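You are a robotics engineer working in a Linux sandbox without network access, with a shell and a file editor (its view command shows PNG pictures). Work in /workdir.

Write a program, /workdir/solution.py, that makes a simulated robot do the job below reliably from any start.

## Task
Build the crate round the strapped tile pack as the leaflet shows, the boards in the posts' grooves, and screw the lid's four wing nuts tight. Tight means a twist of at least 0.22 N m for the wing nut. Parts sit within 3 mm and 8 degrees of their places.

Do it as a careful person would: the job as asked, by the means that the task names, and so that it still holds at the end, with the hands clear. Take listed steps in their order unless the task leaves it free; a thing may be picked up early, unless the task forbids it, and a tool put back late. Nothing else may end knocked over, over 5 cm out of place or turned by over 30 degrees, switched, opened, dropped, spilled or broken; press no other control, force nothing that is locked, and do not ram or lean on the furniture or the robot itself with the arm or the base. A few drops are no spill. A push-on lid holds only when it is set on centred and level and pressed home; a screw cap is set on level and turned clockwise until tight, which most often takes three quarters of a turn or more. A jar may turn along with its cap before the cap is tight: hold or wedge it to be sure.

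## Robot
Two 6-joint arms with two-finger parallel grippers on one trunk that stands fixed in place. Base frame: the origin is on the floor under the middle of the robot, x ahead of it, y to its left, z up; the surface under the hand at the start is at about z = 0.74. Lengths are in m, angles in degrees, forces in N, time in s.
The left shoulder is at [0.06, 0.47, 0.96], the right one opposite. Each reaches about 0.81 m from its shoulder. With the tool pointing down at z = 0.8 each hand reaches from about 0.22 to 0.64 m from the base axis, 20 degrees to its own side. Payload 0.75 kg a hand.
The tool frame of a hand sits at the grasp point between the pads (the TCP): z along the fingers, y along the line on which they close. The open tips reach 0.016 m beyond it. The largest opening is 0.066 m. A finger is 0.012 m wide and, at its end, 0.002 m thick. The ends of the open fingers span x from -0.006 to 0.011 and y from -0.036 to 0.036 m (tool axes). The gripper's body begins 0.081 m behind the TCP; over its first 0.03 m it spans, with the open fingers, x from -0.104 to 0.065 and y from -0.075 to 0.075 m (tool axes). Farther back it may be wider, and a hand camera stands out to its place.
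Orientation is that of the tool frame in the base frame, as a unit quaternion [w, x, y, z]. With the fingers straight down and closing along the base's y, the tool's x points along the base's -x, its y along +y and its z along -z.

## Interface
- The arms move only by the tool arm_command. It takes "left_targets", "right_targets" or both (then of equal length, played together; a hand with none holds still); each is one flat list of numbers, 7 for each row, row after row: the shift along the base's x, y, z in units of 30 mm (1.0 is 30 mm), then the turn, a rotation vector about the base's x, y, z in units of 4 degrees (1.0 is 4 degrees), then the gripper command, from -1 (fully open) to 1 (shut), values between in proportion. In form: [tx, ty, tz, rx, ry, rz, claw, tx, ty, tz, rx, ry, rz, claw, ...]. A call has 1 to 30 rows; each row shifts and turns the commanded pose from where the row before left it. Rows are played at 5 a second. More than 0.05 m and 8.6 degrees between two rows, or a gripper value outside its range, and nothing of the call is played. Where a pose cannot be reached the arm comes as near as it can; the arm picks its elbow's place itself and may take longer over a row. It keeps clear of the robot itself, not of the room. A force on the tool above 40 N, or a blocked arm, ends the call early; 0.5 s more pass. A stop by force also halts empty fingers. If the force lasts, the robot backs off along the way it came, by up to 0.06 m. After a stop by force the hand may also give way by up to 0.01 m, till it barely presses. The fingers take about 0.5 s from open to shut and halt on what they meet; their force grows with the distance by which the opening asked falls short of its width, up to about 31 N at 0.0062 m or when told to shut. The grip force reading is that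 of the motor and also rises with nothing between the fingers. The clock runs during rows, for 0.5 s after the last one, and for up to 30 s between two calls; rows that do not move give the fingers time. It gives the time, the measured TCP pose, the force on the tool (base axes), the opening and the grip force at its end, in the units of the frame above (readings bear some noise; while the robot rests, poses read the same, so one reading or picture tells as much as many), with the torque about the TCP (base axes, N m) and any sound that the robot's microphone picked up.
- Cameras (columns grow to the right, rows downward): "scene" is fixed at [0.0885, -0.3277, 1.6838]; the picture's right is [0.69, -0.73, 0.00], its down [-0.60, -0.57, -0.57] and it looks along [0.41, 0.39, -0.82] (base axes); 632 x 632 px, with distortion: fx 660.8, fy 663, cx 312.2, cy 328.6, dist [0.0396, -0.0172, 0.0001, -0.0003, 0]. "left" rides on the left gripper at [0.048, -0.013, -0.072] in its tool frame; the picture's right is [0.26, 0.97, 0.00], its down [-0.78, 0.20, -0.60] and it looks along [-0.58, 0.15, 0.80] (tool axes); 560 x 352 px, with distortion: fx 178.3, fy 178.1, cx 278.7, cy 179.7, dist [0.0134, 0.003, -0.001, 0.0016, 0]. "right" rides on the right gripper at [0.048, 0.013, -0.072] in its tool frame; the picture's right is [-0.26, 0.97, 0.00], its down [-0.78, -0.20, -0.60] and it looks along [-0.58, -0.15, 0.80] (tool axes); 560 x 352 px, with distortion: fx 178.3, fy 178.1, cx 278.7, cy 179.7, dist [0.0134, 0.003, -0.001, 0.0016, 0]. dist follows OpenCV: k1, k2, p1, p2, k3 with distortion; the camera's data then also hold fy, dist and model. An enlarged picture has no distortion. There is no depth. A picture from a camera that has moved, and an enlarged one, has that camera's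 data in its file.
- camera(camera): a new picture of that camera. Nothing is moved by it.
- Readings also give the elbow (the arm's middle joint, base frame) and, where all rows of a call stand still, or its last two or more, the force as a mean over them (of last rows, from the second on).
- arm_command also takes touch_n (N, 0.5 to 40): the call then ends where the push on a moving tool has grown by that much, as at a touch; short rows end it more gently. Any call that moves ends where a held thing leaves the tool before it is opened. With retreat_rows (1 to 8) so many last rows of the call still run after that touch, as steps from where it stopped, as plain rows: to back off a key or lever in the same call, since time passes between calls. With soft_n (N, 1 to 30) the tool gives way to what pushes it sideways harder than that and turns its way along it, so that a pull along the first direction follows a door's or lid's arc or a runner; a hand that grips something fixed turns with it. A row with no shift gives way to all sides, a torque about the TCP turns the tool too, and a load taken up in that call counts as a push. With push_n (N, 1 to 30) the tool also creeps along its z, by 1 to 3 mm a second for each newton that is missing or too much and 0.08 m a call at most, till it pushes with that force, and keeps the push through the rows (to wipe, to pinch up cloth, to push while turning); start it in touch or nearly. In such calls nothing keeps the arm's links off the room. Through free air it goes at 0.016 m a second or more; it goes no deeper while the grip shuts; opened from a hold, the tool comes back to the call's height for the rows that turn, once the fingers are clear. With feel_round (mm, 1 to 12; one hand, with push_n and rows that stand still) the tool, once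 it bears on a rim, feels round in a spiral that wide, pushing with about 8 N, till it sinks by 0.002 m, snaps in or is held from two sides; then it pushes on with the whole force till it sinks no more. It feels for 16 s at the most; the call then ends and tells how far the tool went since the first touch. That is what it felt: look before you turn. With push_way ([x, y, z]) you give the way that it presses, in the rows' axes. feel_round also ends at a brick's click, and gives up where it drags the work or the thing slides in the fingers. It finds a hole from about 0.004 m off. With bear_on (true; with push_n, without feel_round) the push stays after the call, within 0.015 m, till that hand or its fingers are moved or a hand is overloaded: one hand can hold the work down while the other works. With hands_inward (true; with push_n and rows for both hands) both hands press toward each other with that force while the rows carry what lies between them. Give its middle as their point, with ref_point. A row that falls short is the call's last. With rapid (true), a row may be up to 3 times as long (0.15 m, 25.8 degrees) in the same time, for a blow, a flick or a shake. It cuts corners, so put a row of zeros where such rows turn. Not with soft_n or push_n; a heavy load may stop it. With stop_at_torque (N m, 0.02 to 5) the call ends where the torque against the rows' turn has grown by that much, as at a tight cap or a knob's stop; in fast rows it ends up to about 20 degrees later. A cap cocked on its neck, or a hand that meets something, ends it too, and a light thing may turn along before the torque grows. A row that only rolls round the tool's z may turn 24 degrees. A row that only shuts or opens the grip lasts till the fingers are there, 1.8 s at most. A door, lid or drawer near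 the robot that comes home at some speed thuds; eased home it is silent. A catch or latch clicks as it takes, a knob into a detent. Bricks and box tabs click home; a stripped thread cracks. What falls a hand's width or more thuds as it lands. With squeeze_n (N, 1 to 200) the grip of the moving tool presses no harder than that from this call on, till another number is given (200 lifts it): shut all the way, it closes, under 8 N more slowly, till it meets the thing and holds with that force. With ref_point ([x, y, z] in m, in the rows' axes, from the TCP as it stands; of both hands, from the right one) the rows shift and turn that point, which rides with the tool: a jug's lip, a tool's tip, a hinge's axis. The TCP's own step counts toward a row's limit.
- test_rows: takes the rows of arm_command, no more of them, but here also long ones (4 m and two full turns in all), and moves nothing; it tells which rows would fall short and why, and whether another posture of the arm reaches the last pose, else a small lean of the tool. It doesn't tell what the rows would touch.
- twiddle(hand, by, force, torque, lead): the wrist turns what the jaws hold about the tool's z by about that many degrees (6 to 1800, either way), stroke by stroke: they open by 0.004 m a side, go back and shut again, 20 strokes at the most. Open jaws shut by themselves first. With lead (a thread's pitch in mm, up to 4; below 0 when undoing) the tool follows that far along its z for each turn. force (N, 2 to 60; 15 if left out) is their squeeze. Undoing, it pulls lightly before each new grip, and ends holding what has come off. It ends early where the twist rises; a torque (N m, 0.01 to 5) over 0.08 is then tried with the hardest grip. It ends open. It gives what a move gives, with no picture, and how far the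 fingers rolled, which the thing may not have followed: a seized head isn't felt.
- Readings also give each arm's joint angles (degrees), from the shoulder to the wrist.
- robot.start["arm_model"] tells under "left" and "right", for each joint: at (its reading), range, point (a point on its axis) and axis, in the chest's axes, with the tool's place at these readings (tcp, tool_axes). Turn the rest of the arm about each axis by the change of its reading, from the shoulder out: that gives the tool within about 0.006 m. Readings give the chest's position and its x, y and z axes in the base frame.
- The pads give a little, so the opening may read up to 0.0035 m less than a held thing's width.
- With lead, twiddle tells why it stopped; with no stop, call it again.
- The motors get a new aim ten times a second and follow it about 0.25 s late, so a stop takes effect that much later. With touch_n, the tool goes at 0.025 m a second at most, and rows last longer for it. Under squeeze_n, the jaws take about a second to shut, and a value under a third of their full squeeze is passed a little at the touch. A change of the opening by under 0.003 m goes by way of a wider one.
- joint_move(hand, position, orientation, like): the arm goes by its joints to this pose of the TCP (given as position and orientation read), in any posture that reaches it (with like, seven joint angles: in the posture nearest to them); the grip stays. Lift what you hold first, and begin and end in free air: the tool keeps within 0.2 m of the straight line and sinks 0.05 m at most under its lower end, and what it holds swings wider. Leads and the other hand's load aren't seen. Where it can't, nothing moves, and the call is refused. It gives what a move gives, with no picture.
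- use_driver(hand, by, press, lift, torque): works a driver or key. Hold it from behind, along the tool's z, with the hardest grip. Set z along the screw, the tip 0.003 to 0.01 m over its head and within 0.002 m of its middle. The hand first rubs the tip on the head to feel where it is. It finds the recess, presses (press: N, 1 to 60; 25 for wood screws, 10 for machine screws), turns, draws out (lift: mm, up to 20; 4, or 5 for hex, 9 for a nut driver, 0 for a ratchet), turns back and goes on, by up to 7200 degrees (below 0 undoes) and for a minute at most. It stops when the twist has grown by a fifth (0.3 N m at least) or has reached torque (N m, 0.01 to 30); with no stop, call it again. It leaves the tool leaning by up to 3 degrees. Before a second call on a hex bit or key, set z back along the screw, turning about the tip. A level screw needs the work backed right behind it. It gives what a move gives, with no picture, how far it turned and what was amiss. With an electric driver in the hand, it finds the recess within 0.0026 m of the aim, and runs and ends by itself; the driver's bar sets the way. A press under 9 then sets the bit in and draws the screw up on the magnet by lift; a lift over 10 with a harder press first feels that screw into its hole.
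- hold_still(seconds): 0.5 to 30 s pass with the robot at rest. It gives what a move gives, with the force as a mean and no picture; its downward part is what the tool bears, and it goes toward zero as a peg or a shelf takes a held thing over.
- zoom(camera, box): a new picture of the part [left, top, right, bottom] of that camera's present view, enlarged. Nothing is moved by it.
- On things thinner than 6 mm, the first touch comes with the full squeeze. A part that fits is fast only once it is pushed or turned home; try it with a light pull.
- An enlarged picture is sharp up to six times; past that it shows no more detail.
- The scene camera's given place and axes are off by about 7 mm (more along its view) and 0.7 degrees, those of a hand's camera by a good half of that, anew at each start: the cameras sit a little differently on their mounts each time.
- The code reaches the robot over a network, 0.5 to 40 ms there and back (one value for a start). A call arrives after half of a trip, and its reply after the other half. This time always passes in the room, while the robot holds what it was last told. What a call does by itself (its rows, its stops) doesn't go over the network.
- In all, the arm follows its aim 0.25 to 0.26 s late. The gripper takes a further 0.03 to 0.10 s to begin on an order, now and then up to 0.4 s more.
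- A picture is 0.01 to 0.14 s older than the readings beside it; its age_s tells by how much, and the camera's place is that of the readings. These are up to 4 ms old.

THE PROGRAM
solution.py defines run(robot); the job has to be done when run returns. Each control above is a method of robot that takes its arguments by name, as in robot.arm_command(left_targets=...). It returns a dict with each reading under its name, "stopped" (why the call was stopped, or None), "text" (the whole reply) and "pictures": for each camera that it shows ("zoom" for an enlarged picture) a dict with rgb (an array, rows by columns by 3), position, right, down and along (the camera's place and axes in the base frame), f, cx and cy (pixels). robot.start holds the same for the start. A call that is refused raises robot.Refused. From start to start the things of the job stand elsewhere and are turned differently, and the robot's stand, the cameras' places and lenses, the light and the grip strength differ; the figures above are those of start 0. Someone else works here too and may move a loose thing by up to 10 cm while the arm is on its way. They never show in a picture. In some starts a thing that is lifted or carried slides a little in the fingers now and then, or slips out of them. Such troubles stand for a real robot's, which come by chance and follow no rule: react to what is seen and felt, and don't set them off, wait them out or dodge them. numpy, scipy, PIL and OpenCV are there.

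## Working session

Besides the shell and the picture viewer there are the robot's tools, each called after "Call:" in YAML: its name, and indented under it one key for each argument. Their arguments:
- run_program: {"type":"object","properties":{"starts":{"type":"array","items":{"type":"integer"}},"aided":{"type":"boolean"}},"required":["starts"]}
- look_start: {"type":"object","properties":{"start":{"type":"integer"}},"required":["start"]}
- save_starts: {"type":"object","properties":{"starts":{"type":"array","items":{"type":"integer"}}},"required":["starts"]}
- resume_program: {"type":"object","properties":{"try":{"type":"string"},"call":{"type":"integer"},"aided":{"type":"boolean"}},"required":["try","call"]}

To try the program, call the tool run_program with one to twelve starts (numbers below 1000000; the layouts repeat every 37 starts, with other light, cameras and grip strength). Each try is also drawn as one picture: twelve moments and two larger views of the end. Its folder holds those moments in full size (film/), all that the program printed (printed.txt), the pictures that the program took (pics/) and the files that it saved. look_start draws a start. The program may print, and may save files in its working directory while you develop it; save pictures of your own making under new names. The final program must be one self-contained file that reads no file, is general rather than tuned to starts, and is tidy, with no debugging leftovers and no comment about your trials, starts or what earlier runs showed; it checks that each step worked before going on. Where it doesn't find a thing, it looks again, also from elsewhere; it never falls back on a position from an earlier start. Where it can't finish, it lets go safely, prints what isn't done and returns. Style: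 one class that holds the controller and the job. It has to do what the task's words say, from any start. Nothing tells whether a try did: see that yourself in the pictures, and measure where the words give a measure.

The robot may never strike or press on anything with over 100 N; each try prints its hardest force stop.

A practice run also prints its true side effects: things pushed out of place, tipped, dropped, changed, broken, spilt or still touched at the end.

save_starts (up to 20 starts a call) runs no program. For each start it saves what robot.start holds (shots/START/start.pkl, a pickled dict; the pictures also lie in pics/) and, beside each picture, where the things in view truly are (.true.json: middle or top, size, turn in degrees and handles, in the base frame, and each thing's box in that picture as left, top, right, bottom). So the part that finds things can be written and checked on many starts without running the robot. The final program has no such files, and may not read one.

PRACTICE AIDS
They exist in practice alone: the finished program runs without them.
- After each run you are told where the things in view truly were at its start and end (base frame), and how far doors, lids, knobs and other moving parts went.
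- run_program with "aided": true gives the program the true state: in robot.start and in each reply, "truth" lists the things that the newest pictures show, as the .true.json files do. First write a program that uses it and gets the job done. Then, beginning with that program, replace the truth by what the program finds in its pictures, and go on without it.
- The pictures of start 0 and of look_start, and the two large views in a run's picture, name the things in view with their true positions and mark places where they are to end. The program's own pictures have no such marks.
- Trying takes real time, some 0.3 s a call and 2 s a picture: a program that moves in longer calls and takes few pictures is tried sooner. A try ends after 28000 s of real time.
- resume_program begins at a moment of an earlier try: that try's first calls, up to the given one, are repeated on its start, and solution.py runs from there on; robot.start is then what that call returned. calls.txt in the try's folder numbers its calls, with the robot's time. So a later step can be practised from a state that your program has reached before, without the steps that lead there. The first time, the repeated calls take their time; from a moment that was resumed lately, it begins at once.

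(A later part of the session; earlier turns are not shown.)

Call:
run_program:
  starts: [7]
  aided: true

```text
start 7: the program ran to its end; ended at 3 s after 13 calls; force stops 0; side effects: none; picture: runs/003_start7/film.png
truly, at the start (base frame, m): crate base middle [0.474, 0.024, 0.815], turned -86.0 degrees; strapped tile pack middle [0.455, 0.399, 0.79], turned 13.0 degrees; grooved post middle [0.342, 0.228, 0.792], turned 138.0 degrees; grooved post middle [0.311, -0.017, 0.792], turned -43.0 degrees; grooved post middle [0.674, 0.326, 0.792], turned -129.0 degrees; grooved post middle [0.422, 0.175, 0.792], turned 73.0 degrees; long side board middle [0.432, 0.284, 0.774], turned -83.0 degrees; long side board middle [0.472, 0.289, 0.774], turned -83.0 degrees; long side board middle [0.512, 0.293, 0.774], turned -83.0 degrees; long side board middle [0.551, 0.298, 0.774], turned -83.0 degrees; short side board middle [0.339, -0.24, 0.774], turned 14.0 degrees; short side board middle [0.329, -0.201, 0.774], turned 14.0 degrees; short side board middle [0.32, -0.162, 0.774], turned 14.0 degrees; short side board middle [0.31, -0.123, 0.774], turned 14.0 degrees; crate lid middle [0.493, -0.234, 0.756], turned -80.0 degrees; wing nut middle [0.657, -0.317, 0.75], turned 2.0 degrees
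truly, at the end (base frame, m): crate base middle [0.474, 0.024, 0.815], turned -86.0 degrees; strapped tile pack middle [0.455, 0.399, 0.79], turned 13.0 degrees; grooved post middle [0.342, 0.228, 0.792], turned 138.0 degrees; grooved post middle [0.311, -0.017, 0.792], turned -43.0 degrees; grooved post middle [0.674, 0.326, 0.792], turned -129.0 degrees; grooved post middle [0.422, 0.175, 0.792], turned 73.0 degrees; long side board middle [0.432, 0.284, 0.774], turned -83.0 degrees; long side board middle [0.472, 0.289, 0.774], turned -83.0 degrees; long side board middle [0.512, 0.293, 0.774], turned -83.0 degrees; long side board middle [0.551, 0.298, 0.774], turned -83.0 degrees; short side board middle [0.339, -0.24, 0.774], turned 14.0 degrees; short side board middle [0.329, -0.201, 0.774], turned 14.0 degrees; short side board middle [0.32, -0.162, 0.774], turned 14.0 degrees; short side board middle [0.31, -0.123, 0.774], turned 14.0 degrees; crate lid middle [0.493, -0.234, 0.756], turned -80.0 degrees; wing nut middle [0.657, -0.317, 0.75], turned 2.0 degrees
69.0, 'cy': 430.6, 'age_s': 0.043} 1.0644290447235107
4.89 times; it has an f, cx and cy of its own
dict_keys(['stopped', 'text', '4.89 times; it has an f, cx and cy of its own', 'truth', 'pictures'])
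[{'name': 'crate base', 'centre': [0.474, 0.024, 0.815], 'size': [0.2, 0.16, 0.151], 'yaw': -86.0, 'tilt': 0, 'foot_top_z': [0.74, 0.891]}, {'name': 'strapped tile pack', 'centre': [0.455, 0.399, 0.79], 'size': [0.099, 0.024, 0.1], 'yaw': 13.0, 'tilt': 0, 'foot_top_z': [0.74, 0.84]}, {'name': 'grooved post', 'centre': [0.342, 0.228, 0.792], 'size': [0.03, 0.03, 0.104], 'yaw': 138.0, 'tilt': 0, 'foot_top_z': [0.74, 0.844]}, {'name': 'grooved post', 'centre': [0.311, -0.017, 0.792], 'size': [0.03, 0.03, 0.104], 'yaw': -43.0, 'tilt': 0, 'foot_top_z': [0.74, 0.844]}, {'name': 'grooved post', 'centre': [0.674, 0.326, 0.792], 'size': [0.03, 0.03, 0.104], 'yaw': -129.0, 'tilt': 0, 'foot_top_z': [0.74, 0.844]}, {'name': 'grooved post', 'centre': [0.422, 0.175, 0.792], 'size': [0.03, 0.03, 0.104], 'yaw': 73.0, 'tilt': 0, 'foot_top_z': [0.74, 0.844]}, {'name': 'long side board', 'centre': [0.432, 0.284, 0.774], 'size': [0.132, 0.008, 0.052], 'yaw': -83.0, 'tilt': 0, 'foot_top_z': [0.748, 0.8]}, {'name': 'long side board', 'centre': [0.472, 0.289, 0.774], 'size': [0.132, 0.008, 0.052], 'yaw': -83.0, 'tilt': 0, 'foot_top_z': [0.748, 0.8]}, {'name': 'long side board', 'centre': [0.512, 0.293, 0.774], 'size': [0.132, 0.008, 0.052], 'yaw': -83.0, 'tilt': 0, 'foot_top_z': [0.748, 0.8]}, {'name': 'long side board', 'centre': [0.551, 0.298, 0.774], 'size': [0.132, 0.008, 0.052], 'yaw': -83.0, 'tilt': 0, 'foot_top_z': [0.748, 0.8]}, {'name': 'short side board', 'centre': [0.339, -0.24, 0.774], 'size': [0.092, 0.008, 0.052], 'yaw': 14.0, 'tilt': 0, 'foot_top_z': [0.748, 0.8]}, {'name': 'short side board', 'centre': [0.329, -0.201, 0.774], 'size': [0.092, 0.008, 0.052], 'yaw': 14.0, 'tilt': 0, 'foot_top_z': [0.748, 0.8]}, {'name': 'short side board', 'centre': [0.32, -0.162, 0.774], 'size':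 [0.092, 0.008, 0.052], 'yaw': 14.0, 'tilt': 0, 'foot_top_z': [0.748, 0.8]}, {'name': 'short side board', 'centre': [0.31, -0.123, 0.774], 'size': [0.092, 0.008, 0.052], 'yaw': 14.0, 'tilt': 0, 'foot_top_z': [0.748, 0.8]}, {'name': 'crate lid', 'centre': [0.493, -0.234, 0.756], 'size': [0.19, 0.15, 0.032], 'yaw': -80.0, 'tilt': 0, 'foot_top_z': [0.74, 0.772]}, {'name': 'wing nut', 'centre': [0.657, -0.317, 0.75], 'size': [0.038, 0.018, 0.02], 'yaw': 2.0, 'tilt': 0, 'foot_top_z': [0.74, 0.76]}]
```

```bash
cd /workdir; ls -R runs/003_start7 | head -70; cat runs/003_start7/printed.txt | cut -c1-600; cat runs/003_start7/calls.txt
```

```text
runs/003_start7:
calls.txt
film
film.png
pics
printed.txt
solution.py
z_base.png
z_base2.png
z_l1.png
z_l2.png
z_l3.png
z_l4.png
z_l5.png
z_l6.png
z_leaf.png
z_lid.png
z_pack.png
z_posts.png
z_short.png

runs/003_start7/film:
00_0s.png
01_0s.png
02_0s.png
03_0s.png
04_0s.png
05_0s.png
06_3s.png
07_3s.png
08_3s.png
09_3s.png
10_3s.png
11_3s.png

runs/003_start7/pics:
000_left.json
000_left.png
000_right.json
000_right.png
000_scene.json
000_scene.png
001_zoom.json
001_zoom.png
002_zoom.json
002_zoom.png
003_zoom.json
003_zoom.png
004_zoom.json
004_zoom.png
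005_zoom.json
005_zoom.png
006_zoom.json
006_zoom.png
007_zoom.json
007_zoom.png
008_zoom.json
008_zoom.png
009_zoom.json
009_zoom.png
010_zoom.json
010_zoom.png
011_zoom.json
011_zoom.png
012_zoom.json
012_zoom.png
013_zoom.json
013_zoom.png
['Refused', 'start']
dict_keys(['stopped', 'text', 'time', 'left_position', 'left_orientation', 'left_contact_force', 'left_ft_torque', 'left_finger_gap', 'left_grip_force', 'left_joint angles', 'left_elbow', 'right_position', 'right_orientation', 'right_contact_force', 'right_ft_torque', 'right_finger_gap', 'right_grip_force', 'right_joint angles', 'right_elbow', 'chest position', 'chest axes', 'truth', 'pictures', 'arm_model'])
leaf (632, 632, 3) {'position': array([0.0915, 0.7602, 1.3724]), 'right': array([-0.8367, -0.5477,  0.    ]), 'down': array([-0.3086,  0.4714, -0.8262]), 'along': array([ 0.4525, -0.6913, -0.5634]), 'f': 1558.1, 'cx': 573.0, 'cy': 460.0, 'age_s': 0.05} 1.300452470779419
l1 (632, 632, 3) {'position': array([0.0915, 0.7602, 1.3724]), 'right': array([-0.8367, -0.5477,  0.    ]), 'down': array([-0.3086,  0.4714, -0.8262]), 'along': array([ 0.4525, -0.6913, -0.5634]), 'f': 4249.9, 'cx': 1393.0, 'cy': 738.4, 'age_s': 0.046} 0.850003719329834
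l2 (632, 632, 3) {'position': array([0.0915, 0.7602, 1.3724]), 'right': array([-0.8367, -0.5477,  0.    ]), 'down': array([-0.3086,  0.4714, -0.8262]), 'along': array([ 0.4525, -0.6913, -0.5634]), 'f': 4240.3, 'cx': 989.6, 'cy': 909.7, 'age_s': 0.032} 0.8878138065338135
l3 (632, 632, 3) {'position': array([0.0915, 0.7602, 1.3724]), 'right': array([-0.8367, -0.5477,  0.    ]), 'down': array([-0.3086,  0.4714, -0.8262]), 'along': array([ 0.4525, -0.6913, -0.5634]), 'f': 4436.8, 'cx': 735.2, 'cy': 1131.8, 'age_s': 0.028} 1.0922367572784424
l4 (632, 632, 3) {'position': array([0.0915, 0.7602, 1.3724]), 'right': array([-0.8367, -0.5477,  0.    ]), 'down': array([-0.3086,  0.4714, -0.8262]), 'along': array([ 0.4525, -0.6913, -0.5634]), 'f': 4246.7, 'cx': 1277.9, 'cy': 279.3, 'age_s': 0.021} 1.060192584991455
l5 (632, 632, 3) {'position': array([0.0915, 0.7602, 1.3724]), 'right': array([-0.8367, -0.5477,  0.    ]), 'down': array([-0.3086,  0.4714, -0.8262]), 'along': array([ 0.4525, -0.6913, -0.5634]), 'f': 4237.1, 'cx': 874.6, 'cy': 508.6, 'age_s': 0.024} 0.9882960319519043
l6 (632, 632, 3) {'position': array([0.0915, 0.7602, 1.3724]), 'right': array([-0.8367, -0.5477,  0.    ]), 'down': array([-0.3086,  0.4714, -0.8262]), 'along': array([ 0.4525, -0.6913, -0.5634]), 'f': 4652.5, 'cx': 455.9, 'cy': 684.7, 'age_s': 0.026} 1.091332197189331
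base (632, 632, 3) {'position': array([0.0915, 0.7602, 1.3724]), 'right': array([-0.8367, -0.5477,  0.    ]), 'down': array([-0.3086,  0.4714, -0.8262]), 'along': array([ 0.4525, -0.6913, -0.5634]), 'f': 2450.4, 'cx': 123.8, 'cy': 294.8, 'age_s': 0.019} 1.1865317821502686
base2 (632, 632, 3) {'position': array([0.0915, 0.7602, 1.3724]), 'right': array([-0.8367, -0.5477,  0.    ]), 'down': array([-0.3086,  0.4714, -0.8262]), 'along': array([ 0.4525, -0.6913, -0.5634]), 'f': 4227.6, 'cx': 127.7, 'cy': -6.7, 'age_s': 0.045} 1.042093276977539
posts (632, 632, 3) {'position': array([0.0915, 0.7602, 1.3724]), 'right': array([-0.8367, -0.5477,  0.    ]), 'down': array([-0.3086,  0.4714, -0.8262]), 'along': array([ 0.4525, -0.6913, -0.5634]), 'f': 2924.9, 'cx': 86.5, 'cy': -124.5, 'age_s': 0.038} 1.0695149898529053
pack (632, 632, 3) {'position': array([0.0915, 0.7602, 1.3724]), 'right': array([-0.8367, -0.5477,  0.    ]), 'down': array([-0.3086,  0.4714, -0.8262]), 'along': array([ 0.4525, -0.6913, -0.5634]), 'f': 2330.0, 'cx': 543.8, 'cy': -191.2, 'age_s': 0.021} 1.156339168548584
lid (632, 632, 3) {'position': array([0.0915, 0.7602, 1.3724]), 'right': array([-0.8367, -0.5477,  0.    ]), 'down': array([-0.3086,  0.4714, -0.8262]), 'along': array([ 0.4525, -0.6913, -0.5634]), 'f': 3332.2, 'cx': -261.4, 'cy': 489.9, 'age_s': 0.027} 1.1439800262451172
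short (632, 632, 3) {'position': array([0.0915, 0.7602, 1.3724]), 'right': array([-0.8367, -0.5477,  0.    ]), 'down': array([-0.3086,  0.4714, -0.8262]), 'along': array([ 0.4525, -0.6913, -0.5634]), 'f': 3597.5, 'cx': -769.0, 'cy': 430.6, 'age_s': 0.043} 1.0644290447235107
4.89 times; it has an f, cx and cy of its own
dict_keys(['stopped', 'text', '4.89 times; it has an f, cx and cy of its own', 'truth', 'pictures'])
[{'name': 'crate base', 'centre': [0.474, 0.024, 0.815], 'size': [0.2, 0.16, 0.151], 'yaw': -86.0, 'tilt': 0, 'foot_top_z': [0.74, 0.891]}, {'name': 'strapped tile pack', 'centre': [0.455, 0.399, 0.79], 'size': [0.099, 0.024, 0.1], 'yaw': 13.0, 'tilt': 0, 'foot_top_z': [0.74, 0.84]}, {'name': 'grooved post', 'centre': [0.342, 0.228, 0.792], 'size': [0.03, 0.03, 0.104], 'yaw': 138.0, 'tilt': 0, 'foot_top_z': [0.74, 0.844]}, {'name': 'grooved post', 'centre': [0.311, -0.017, 0.792], 'size': [0.03, 0.03, 0.104], 'yaw': -43.0, 'tilt': 0, 'foot_top_z': [0.74, 0.844]}, {'name': 'grooved post', 'cent
1 0.0 s zoom
2 0.3 s zoom
3 0.5 s zoom
4 0.7 s zoom
5 1.0 s zoom
6 1.2 s zoom
7 1.5 s zoom
8 1.8 s zoom
9 2.0 s zoom
10 2.3 s zoom
11 2.5 s zoom
12 2.8 s zoom
13 3.0 s zoom
```

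View /workdir/runs/003_start7/film.png

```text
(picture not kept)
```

```bash
cd /workdir; cat > dev/mont.py <<'E'
import sys
from PIL import Image
out=sys.argv[1]; n=int(sys.argv[2]); fs=sys.argv[3:]
ims=[Image.open(f).convert('RGB') for f in fs]
w=max(i.width for i in ims); h=max(i.height for i in ims)
im=Image.new('RGB',(w*n,h*((len(ims)+n-1)//n)))
for k,i in enumerate(ims): im.paste(i,(w*(k%n),h*(k//n)))
im.save(out)
E
R=runs/003_start7; python3 dev/mont.py dev/a.png 3 $R/z_l[1-6].png; python3 dev/mont.py dev/b.png 3 $R/z_{base,base2,posts,pack,lid,short}.png
```

```text
(no output)
```

View /workdir/dev/a.png

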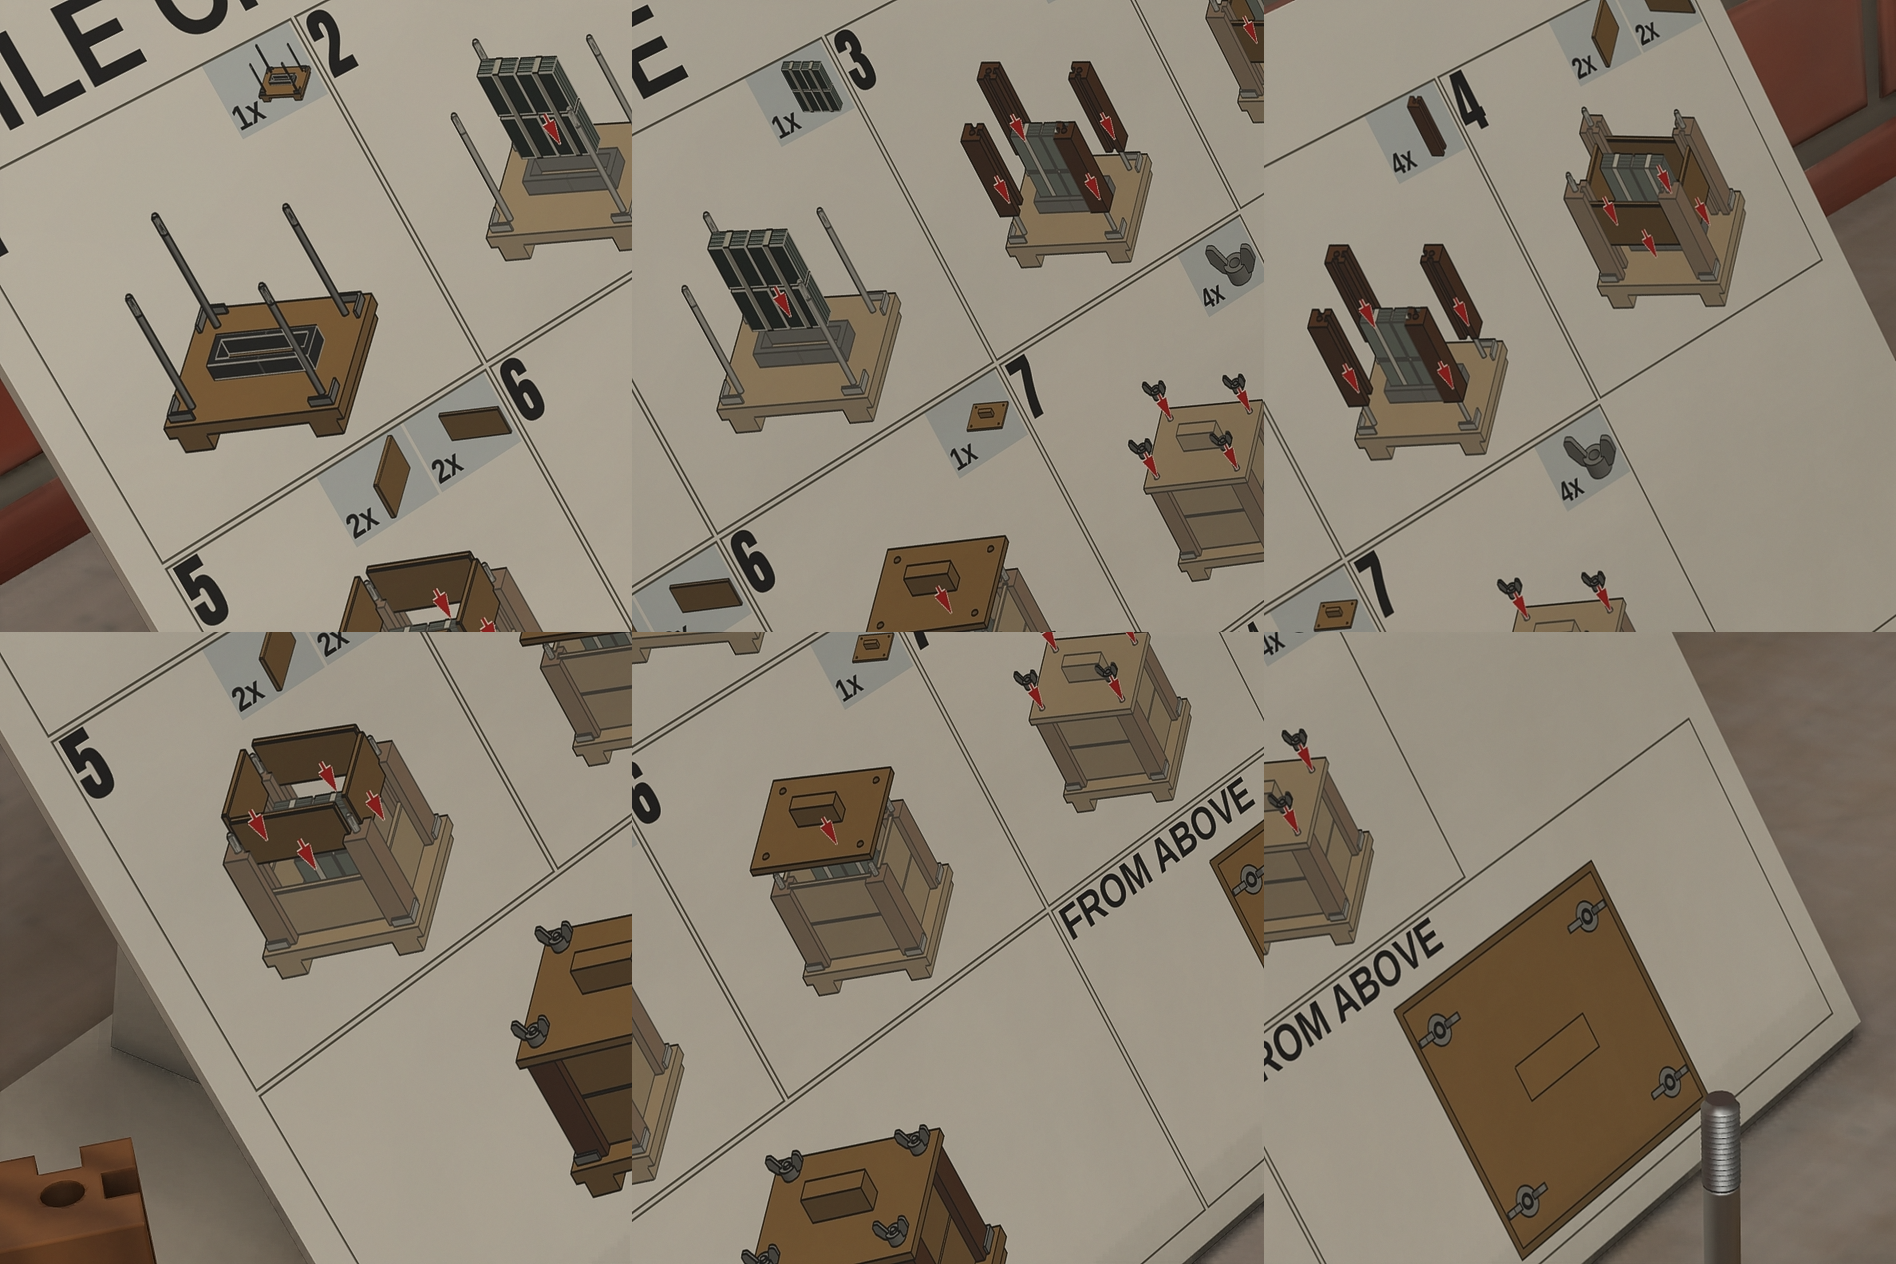

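View /workdir/dev/b.png

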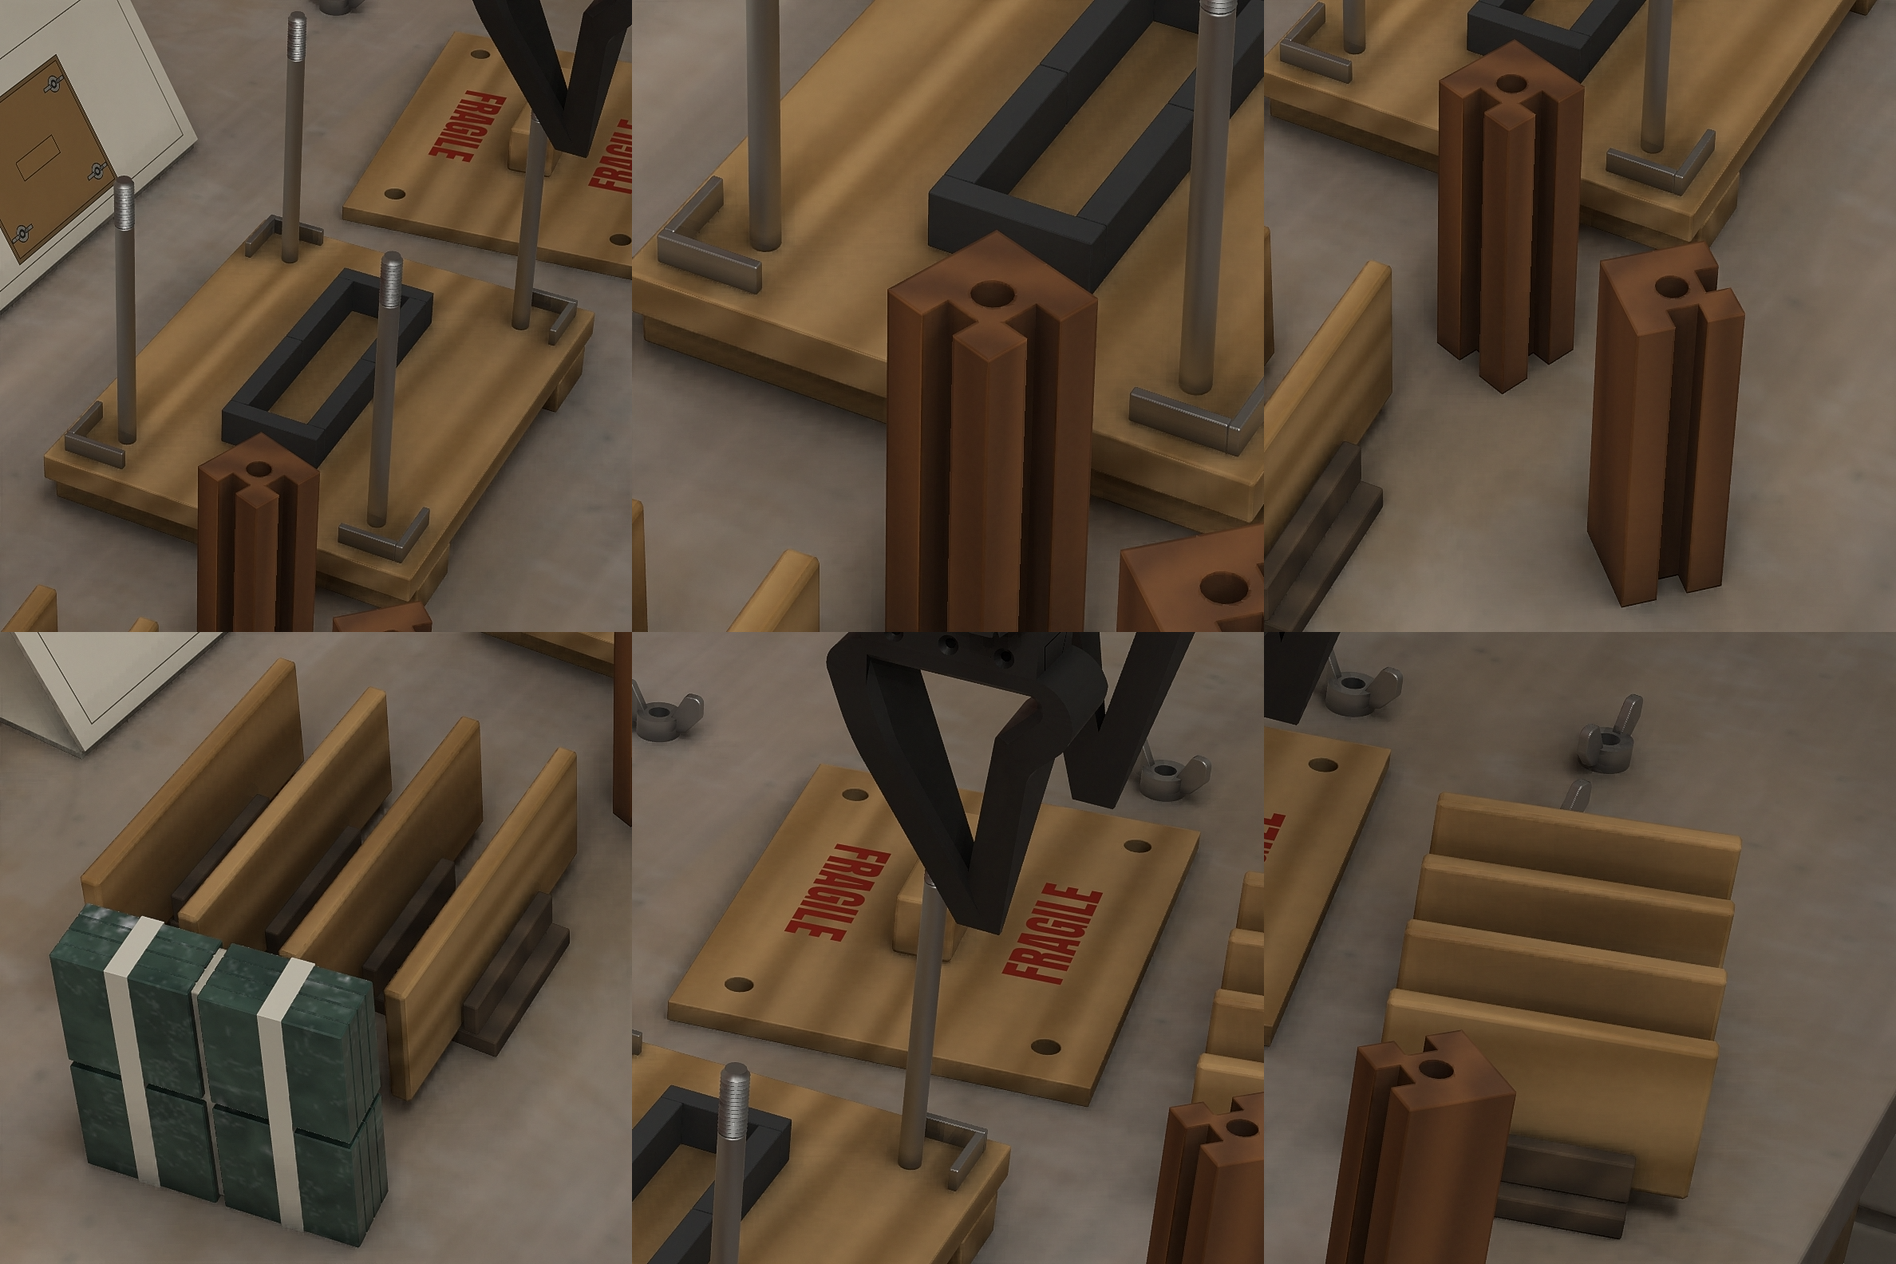

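```bash
cd /workdir; cat > solution.py <<'E'
import numpy as np, pickle, time, os, sys
from PIL import Image
from scipy.spatial.transform import Rotation as Ro
def run(robot):
    print(os.getcwd(), os.listdir('.'), os.path.exists('/workdir/dev'), os.cpu_count(), sys.version)
    def cmd(**k):
        t=time.time(); r=robot.arm_command(**k)
        print('real %.2f'%(time.time()-t), 't',r['time'], list(r.get('pictures',{})), r['stopped'])
        for h in ('left','right'):
            if h+'_targets' in k: print('  ',h,r[h+'_position'],r[h+'_orientation'],r[h+'_contact_force'],r[h+'_joint angles'])
        return r
    print(robot.start['left_position'],robot.start['right_position'])
    r=cmd(left_targets=[0,1,0,0,0,0,-1]*8,right_targets=[0,-1,0,0,0,0,-1]*8)
    print(r['text'])
    for i in range(3): cmd(left_targets=[0,0,0,0,0,0,-1])
    for i in range(8): cmd(left_targets=[1/30,0,0,0,0,0,-1])
    for i in range(8): cmd(left_targets=[-1/30,0,0,0,0,0,-1])
    for i in range(8): cmd(left_targets=[0,1/30,0,0,0,0,-1])
    for i in range(8): cmd(left_targets=[0,0,1/30,0,0,0,-1])
    for i in range(8): cmd(left_targets=[0,0,-1/30,0,0,0,-1])
    cmd(left_targets=[0,0,0,0,0,0,-1]*30)
    t=time.time(); r=robot.camera(camera='left'); print(time.time()-t, r['text'])
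    t=time.time(); r=robot.camera(camera='scene'); print(time.time()-t, r['text'])
    t=time.time(); r=robot.zoom(camera='left',box=[140,0,420,280]); print(time.time()-t, r['text'], r['pictures']['zoom']['rgb'].shape)
    t=time.time(); r=robot.zoom(camera='left',box=[0,0,560,352]); print(time.time()-t, r['text'], r['pictures']['zoom']['rgb'].shape)
    t=time.time(); r=robot.zoom(camera='left',box=[200,100,360,200]); print(time.time()-t, r['text'], r['pictures']['zoom']['rgb'].shape)
    t=time.time(); r=robot.zoom(camera='scene',box=[200,100,360,200]); print(time.time()-t, r['text'], r['pictures']['zoom']['rgb'].shape)
    t=time.time(); r=robot.hold_still(seconds=10); print(time.time()-t, r['text'])
    t=time.time(); r=robot.test_rows(left_targets=[12,0,0,0,0,0,-1]); print(time.time()-t, r['text'])
    t=time.time(); r=robot.test_rows(left_targets=[2,0,0,0,0,0,-1]); print(time.time()-t, r['text'])
E
```

```text
(no output)
```

Call:
run_program:
  starts: [7]

```text
start 7: the program ran to its end; ended at 50 s after 54 calls; force stops 0; side effects: none; picture: runs/004_start7/film.png
truly, at the start (base frame, m): crate base middle [0.474, 0.024, 0.815], turned -86.0 degrees; strapped tile pack middle [0.455, 0.399, 0.79], turned 13.0 degrees; grooved post middle [0.342, 0.228, 0.792], turned 138.0 degrees; grooved post middle [0.311, -0.017, 0.792], turned -43.0 degrees; grooved post middle [0.674, 0.326, 0.792], turned -129.0 degrees; grooved post middle [0.422, 0.175, 0.792], turned 73.0 degrees; long side board middle [0.432, 0.284, 0.774], turned -83.0 degrees; long side board middle [0.472, 0.289, 0.774], turned -83.0 degrees; long side board middle [0.512, 0.293, 0.774], turned -83.0 degrees; long side board middle [0.551, 0.298, 0.774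], turned -83.0 degrees; short side board middle [0.339, -0.24, 0.774], turned 14.0 degrees; short side board middle [0.329, -0.201, 0.774], turned 14.0 degrees; short side board middle [0.32, -0.162, 0.774], turned 14.0 degrees; short side board middle [0.31, -0.123, 0.774], turned 14.0 degrees; crate lid middle [0.493, -0.234, 0.756], turned -80.0 degrees; wing nut middle [0.657, -0.317, 0.75], turned 2.0 degrees
truly, at the end (base frame, m): crate base middle [0.474, 0.024, 0.815], turned -86.0 degrees; strapped tile pack middle [0.455, 0.399, 0.79], turned 13.0 degrees; grooved post middle [0.342, 0.228, 0.792], turned 138.0 degrees; grooved post middle [0.311, -0.017, 0.792], turned -43.0 degrees; grooved post middle [0.674, 0.326, 0.792], turned -129.0 degrees; grooved post middle [0.422, 0.175, 0.792], turned 73.0 degrees; long side board middle [0.432, 0.284, 0.774], turned -83.0 degrees; long side board middle [0.472, 0.289, 0.774], turned -83.0 degrees; long side board middle [0.512, 0.293, 0.774], turned -83.0 degrees; long side board middle [0.551, 0.298, 0.774], turned -83.0 degrees; short side board middle [0.339, -0.24, 0.774], turned 14.0 degrees; short side board middle [0.329, -0.201, 0.774], turned 14.0 degrees; short side board middle [0.32, -0.162, 0.774], turned 14.0 degrees; short side board middle [0.31, -0.123, 0.774], turned 14.0 degrees; crate lid middle [0.493, -0.234, 0.756], turned -80.0 degrees; wing nut middle [0.657, -0.317, 0.75], turned 2.0 degrees
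, 0.3767, 1.016] [-0.015, 0.0, 1.0, 0.004] [6.1, -2.6, -2.7] [19.0, -12.0, 0.0, 111.6, 0.1, 82.2, 19.0]
real 0.38 t 29.6 [] None
   left [0.3301, 0.3765, 1.0161] [-0.014, 0.0, 1.0, 0.004] [9.0, -2.4, 0.0] [19.0, -12.0, 0.0, 111.6, 0.1, 82.1, 19.0]
real 0.39 t 30.4 [] None
   left [0.3309, 0.3761, 1.016] [-0.012, 0.0, 1.0, 0.004] [9.3, -3.6, 2.6] [19.0, -12.0, 0.0, 111.6, 0.1, 81.9, 19.0]
real 1.12 t 31.1 [] None
   left [0.3314, 0.3759, 1.016] [-0.01, 0.0, 1.0, 0.003] [11.2, -4.8, 4.0] [19.0, -12.0, 0.0, 111.6, 0.1, 81.7, 19.0]
real 0.45 t 31.8 [] None
   left [0.332, 0.3758, 1.0158] [-0.009, 0.0, 1.0, 0.003] [11.0, -3.5, 4.9] [19.0, -12.0, 0.0, 111.7, 0.1, 81.4, 19.0]
real 0.51 t 32.5 [] None
   left [0.3314, 0.3763, 1.0146] [-0.01, 0.0, 1.0, 0.003] [12.8, -4.8, 5.6] [19.0, -12.0, 0.0, 111.9, 0.1, 81.3, 19.0]
real 0.39 t 33.2 [] None
   left [0.3321, 0.3758, 1.0142] [-0.007, 0.0, 1.0, 0.002] [11.0, -4.9, 5.8] [19.0, -12.1, 0.0, 112.0, 0.1, 81.0, 19.0]
real 2.42 t 39.8 [] None
   left [0.3307, 0.3762, 1.0131] [-0.009, 0.0, 1.0, 0.003] [8.0, -3.2, 3.3] [19.0, -12.2, 0.0, 112.4, 0.1, 80.9, 19.0]
1.2444467544555664 taken
0.8927533626556396 taken
0.5499827861785889 1.27 times; it has an f, cx and cy of its own (350, 560, 3)
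0.47246575355529785 1.01 times; it has an f, cx and cy of its own (350, 560, 3)
0.41524839401245117 3.50 times; it has an f, cx and cy of its own (350, 560, 3)
0.7832744121551514 3.96 times; it has an f, cx and cy of its own (632, 632, 3)
3.935736894607544 time: 50.4
left_position: [0.3302, 0.3765, 1.0127]
left_orientation: [-0.009, 0.0, 1.0, 0.002]
left_contact_force: [5.5, -2.0, 0.7]
left_mean force: [6.42, -2.3, 1.18]
left_ft_torque: [0.04, 0.09, 0.02]
left_finger_gap: 0.066
left_grip_force: 0.1
left_joint angles: [19.0, -12.3, 0.0, 112.5, 0.1, 80.8, 19.0]
left_elbow: [0.0562, 0.4703, 1.2641]
right_position: [0.3229, -0.3861, 1.0258]
right_orientation: [-0.008, 0.001, 1.0, 0.001]
right_contact_force: [3.7, 0.8, -0.5]
right_mean force: [3.33, 1.23, -0.51]
right_ft_torque: [0.02, 0.0, -0.03]
right_finger_gap: 0.066
right_grip_force: 0.2
right_joint angles: [17.4, -14.7, 0.0, 112.3, 0.3, 83.3, 17.4]
right_elbow: [0.0403, -0.4761, 1.2658]
chest position: [0.0, -0.0, 0.9598]
chest axes: [[1.0, 0.0, 0.0], [0.0, 1.0, 0.0], [0.0, 0.0, 1.0]]
0.878352165222168 left hand would fall short: row 1 (row 1: the arm is stretched; short by 0.089 m and 0.0 degrees; no clear posture reaches the last pose from here)
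0.11918783187866211 every row is in reach
```

```bash
cd /workdir; cat runs/004_start7/printed.txt | head -112 | cut -c1-260 | sed -e ':a;N;$!ba;s/\n   left/ left/g'
```

```text
/workdir/runs/004_start7 ['.link', 'solution.py', 'printed.txt', 'pics'] True 2 3.13.15 (main, Aug  5 2026, 12:25:43) [GCC 15.3.0]
[0.3303, 0.1284, 1.0111] [0.3227, -0.1467, 1.024]
real 1.30 t 2.1 [] None left [0.3317, 0.3657, 1.0121] [-0.012, 0.001, 1.0, 0.004] [13.6, -5.4, 4.3] [21.0, -11.0, 0.0, 111.4, 0.1, 81.1, 20.8]
   right [0.3246, -0.384, 1.0246] [-0.01, -0.001, 1.0, -0.001] [13.2, 5.1, 4.9] [17.8, -13.9, 0.0, 111.8, 0.3, 83.4, 17.6]
time: 2.1
left_position: [0.3317, 0.3657, 1.0121]
left_orientation: [-0.012, 0.001, 1.0, 0.004]
left_contact_force: [13.6, -5.4, 4.3]
left_ft_torque: [0.15, 0.2, 0.0]
left_finger_gap: 0.066
left_grip_force: 0.1
left_joint angles: [21.0, -11.0, 0.0, 111.4, 0.1, 81.1, 20.8]
left_elbow: [0.0617, 0.4711, 1.2689]
right_position: [0.3246, -0.384, 1.0246]
right_orientation: [-0.01, -0.001, 1.0, -0.001]
right_contact_force: [13.2, 5.1, 4.9]
right_ft_torque: [-0.1, 0.2, -0.03]
right_finger_gap: 0.066
right_grip_force: 0.0
right_joint angles: [17.8, -13.9, 0.0, 111.8, 0.3, 83.4, 17.6]
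right_elbow: [0.0453, -0.4736, 1.2662]
left joints allow a turn about the tool's z of: [190.0, -150.0]
right joints allow a turn about the tool's z of: [150.0, -190.0]
chest position: [0.0, -0.0, 0.9598]
chest axes: [[1.0, 0.0, 0.0], [0.0, 1.0, 0.0], [0.0, 0.0, 1.0]]
real 0.49 t 2.9 [] None left [0.3319, 0.3669, 1.0117] [-0.01, 0.0, 1.0, 0.004] [13.7, -6.8, 4.9] [20.8, -11.2, 0.0, 111.6, 0.1, 80.9, 20.7]
real 0.39 t 3.6 [] None left [0.3318, 0.367, 1.0117] [-0.01, 0.0, 1.0, 0.004] [12.7, -6.7, 4.1] [20.8, -11.2, 0.0, 111.6, 0.1, 80.9, 20.7]
real 0.39 t 4.3 [] None left [0.3317, 0.367, 1.0116] [-0.01, 0.0, 1.0, 0.004] [13.4, -6.1, 4.0] [20.7, -11.2, 0.0, 111.7, 0.1, 80.9, 20.7]
real 0.41 t 5.0 [] None left [0.3316, 0.3671, 1.0115] [-0.01, 0.0, 1.0, 0.004] [12.3, -4.8, 2.2] [20.7, -11.2, 0.0, 111.7, 0.1, 80.9, 20.7]
real 1.48 t 5.7 [] None left [0.332, 0.3681, 1.0117] [-0.01, 0.0, 1.0, 0.004] [4.1, -2.6, -1.2] [20.5, -11.2, 0.0, 111.7, 0.1, 80.9, 20.5]
real 0.54 t 6.5 [] None left [0.3322, 0.3685, 1.0118] [-0.01, 0.0, 1.0, 0.004] [1.5, -2.0, -3.5] [20.4, -11.2, 0.0, 111.7, 0.1, 80.9, 20.4]
real 0.44 t 7.2 [] None left [0.3323, 0.3685, 1.0119] [-0.01, 0.0, 1.0, 0.004] [1.2, -1.1, -1.4] [20.4, -11.2, 0.0, 111.7, 0.1, 80.9, 20.4]
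real 0.40 t 7.9 [] None left [0.3325, 0.3689, 1.0123] [-0.01, 0.0, 1.0, 0.004] [-4.8, 0.8, -6.4] [20.3, -11.2, 0.0, 111.6, 0.1, 80.9, 20.2]
real 0.41 t 8.6 [] None left [0.3332, 0.3687, 1.0126] [-0.009, 0.0, 1.0, 0.003] [-7.8, 1.4, -6.1] [20.3, -11.2, 0.0, 111.5, 0.1, 80.9, 20.2]
real 0.39 t 9.3 [] None left [0.3339, 0.369, 1.0134] [-0.008, 0.0, 1.0, 0.003] [-10.2, 1.8, -6.1] [20.2, -11.2, 0.0, 111.4, 0.1, 80.9, 20.1]
real 0.43 t 10.1 [] None left [0.3351, 0.3689, 1.0147] [-0.006, 0.001, 1.0, 0.002] [-11.4, 2.8, -6.1] [20.2, -11.2, 0.0, 111.1, 0.1, 80.8, 20.1]
real 1.14 t 10.8 [] None left [0.3354, 0.3688, 1.015] [-0.005, 0.0, 1.0, 0.002] [-4.9, 1.0, -3.7] [20.2, -11.2, 0.0, 111.1, 0.1, 80.8, 20.1]
real 0.41 t 11.5 [] None left [0.3355, 0.3688, 1.0151] [-0.005, 0.0, 1.0, 0.002] [-2.1, 1.9, -2.5] [20.2, -11.2, 0.0, 111.0, 0.1, 80.8, 20.1]
real 0.44 t 12.2 [] None left [0.3355, 0.3688, 1.0151] [-0.005, 0.0, 1.0, 0.002] [1.7, 0.9, 0.0] [20.2, -11.2, 0.0, 111.0, 0.1, 80.8, 20.1]
real 0.40 t 12.9 [] None left [0.3355, 0.3688, 1.0151] [-0.005, 0.001, 1.0, 0.002] [8.8, -1.4, 2.4] [20.2, -11.2, 0.0, 111.1, 0.1, 80.8, 20.1]
real 0.40 t 13.7 [] None left [0.3352, 0.3684, 1.015] [-0.005, 0.001, 1.0, 0.002] [10.6, -2.8, 3.1] [20.3, -11.2, 0.0, 111.1, 0.1, 80.8, 20.1]
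real 0.43 t 14.4 [] None left [0.3346, 0.3685, 1.0143] [-0.006, 0.001, 1.0, 0.002] [11.6, -3.3, 4.4] [20.3, -11.3, 0.0, 111.2, 0.1, 80.8, 20.2]
real 0.39 t 15.1 [] None left [0.3332, 0.3686, 1.0131] [-0.008, 0.001, 1.0, 0.003] [13.4, -4.4, 5.5] [20.3, -11.3, 0.0, 111.5, 0.1, 80.8, 20.2]
real 1.13 t 15.8 [] None left [0.3327, 0.3689, 1.0124] [-0.009, 0.001, 1.0, 0.003] [14.0, -4.2, 2.7] [20.3, -11.3, 0.0, 111.6, 0.1, 80.8, 20.2]
real 0.39 t 16.5 [] None left [0.3325, 0.3689, 1.0123] [-0.009, 0.001, 1.0, 0.003] [14.0, -3.5, 3.4] [20.3, -11.3, 0.0, 111.6, 0.1, 80.8, 20.2]
real 0.39 t 17.2 [] None left [0.3318, 0.3691, 1.0119] [-0.011, 0.001, 1.0, 0.003] [14.1, -5.6, 4.3] [20.3, -11.4, 0.0, 111.8, 0.1, 80.8, 20.2]
real 0.40 t 18.0 [] None left [0.3318, 0.3695, 1.012] [-0.01, 0.0, 1.0, 0.003] [13.5, -5.9, 2.3] [20.2, -11.4, 0.0, 111.8, 0.1, 80.8, 20.1]
real 0.43 t 18.7 [] None left [0.3317, 0.3709, 1.0124] [-0.009, 0.001, 1.0, 0.003] [13.7, -6.6, 3.1] [20.0, -11.6, 0.0, 111.9, 0.1, 80.8, 19.9]
real 0.45 t 19.4 [] None left [0.3316, 0.3715, 1.0123] [-0.009, 0.001, 1.0, 0.003] [13.0, -5.6, 4.3] [19.9, -11.6, 0.0, 111.9, 0.1, 80.8, 19.7]
real 0.41 t 20.1 [] None left [0.3322, 0.3729, 1.0128] [-0.009, 0.0, 1.0, 0.003] [13.4, -6.6, 3.0] [19.6, -11.7, 0.0, 112.0, 0.1, 80.8, 19.5]
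real 1.09 t 20.8 [] None left [0.332, 0.3742, 1.0126] [-0.01, 0.0, 1.0, 0.003] [13.6, -6.3, 4.4] [19.4, -11.8, 0.0, 112.1, 0.1, 80.8, 19.3]
real 0.38 t 21.6 [] None left [0.3318, 0.3743, 1.0125] [-0.01, 0.0, 1.0, 0.003] [13.7, -5.1, 3.6] [19.3, -11.8, 0.0, 112.1, 0.1, 80.8, 19.3]
real 0.40 t 22.3 [] None left [0.3318, 0.3749, 1.0122] [-0.01, 0.0, 1.0, 0.003] [11.7, -4.3, 0.7] [19.2, -11.8, 0.0, 112.2, 0.1, 80.8, 19.2]
real 0.39 t 23.0 [] None left [0.3317, 0.3759, 1.0124] [-0.011, 0.0, 1.0, 0.003] [10.0, -5.1, -0.7] [19.1, -11.8, 0.0, 112.2, 0.1, 80.9, 19.0]
real 0.40 t 23.7 [] None left [0.331, 0.3761, 1.0122] [-0.011, 0.0, 1.0, 0.003] [6.0, -3.1, -2.6] [19.1, -11.8, 0.0, 112.2, 0.1, 81.1, 19.0]
real 0.44 t 24.4 [] None left [0.3304, 0.3764, 1.0125] [-0.013, 0.0, 1.0, 0.004] [3.8, -1.9, -5.9] [19.1, -11.9, 0.0, 112.2, 0.1, 81.3, 19.0]
real 0.42 t 25.1 [] None left [0.3297, 0.3765, 1.0128] [-0.015, 0.0, 1.0, 0.004] [2.3, -2.1, -8.5] [19.0, -11.9, 0.0, 112.1, 0.1, 81.6, 19.0]
real 1.11 t 25.9 [] None left [0.329, 0.3768, 1.0133] [-0.016, 0.0, 1.0, 0.005] [0.5, -1.4, -8.8] [19.0, -11.9, 0.0, 112.0, 0.1, 81.8, 19.0]
real 0.38 t 26.6 [] None left [0.3293, 0.3768, 1.0141] [-0.016, 0.0, 1.0, 0.005] [0.7, -0.1, -10.4] [19.0, -11.9, 0.0, 111.9, 0.1, 82.0, 19.0]
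real 0.45 t 27.3 [] None left [0.3294, 0.3766, 1.0153] [-0.016, 0.0, 1.0, 0.005] [0.6, 0.8, -10.4] [19.0, -11.9, 0.0, 111.7, 0.1, 82.2, 19.0]
real 0.50 t 28.2 [] None left [0.3296, 0.3765, 1.0158] [-0.016, 0.0, 1.0, 0.005] [2.4, -0.1, -8.0] [19.0, -12.0, 0.0, 111.6, 0.1, 82.2, 19.0]
real 0.41 t 28.9 [] None left [0.3296, 0.3767, 1.016] [-0.015, 0.0, 1.0, 0.004] [6.1, -2.6, -2.7] [19.0, -12.0, 0.0, 111.6, 0.1, 82.2, 19.0]
real 0.38 t 29.6 [] None left [0.3301, 0.3765, 1.0161] [-0.014, 0.0, 1.0, 0.004] [9.0, -2.4, 0.0] [19.0, -12.0, 0.0, 111.6, 0.1, 82.1, 19.0]
real 0.39 t 30.4 [] None left [0.3309, 0.3761, 1.016] [-0.012, 0.0, 1.0, 0.004] [9.3, -3.6, 2.6] [19.0, -12.0, 0.0, 111.6, 0.1, 81.9, 19.0]
real 1.12 t 31.1 [] None left [0.3314, 0.3759, 1.016] [-0.01, 0.0, 1.0, 0.003] [11.2, -4.8, 4.0] [19.0, -12.0, 0.0, 111.6, 0.1, 81.7, 19.0]
real 0.45 t 31.8 [] None left [0.332, 0.3758, 1.0158] [-0.009, 0.0, 1.0, 0.003] [11.0, -3.5, 4.9] [19.0, -12.0, 0.0, 111.7, 0.1, 81.4, 19.0]
real 0.51 t 32.5 [] None left [0.3314, 0.3763, 1.0146] [-0.01, 0.0, 1.0, 0.003] [12.8, -4.8, 5.6] [19.0, -12.0, 0.0, 111.9, 0.1, 81.3, 19.0]
real 0.39 t 33.2 [] None left [0.3321, 0.3758, 1.0142] [-0.007, 0.0, 1.0, 0.002] [11.0, -4.9, 5.8] [19.0, -12.1, 0.0, 112.0, 0.1, 81.0, 19.0]
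```

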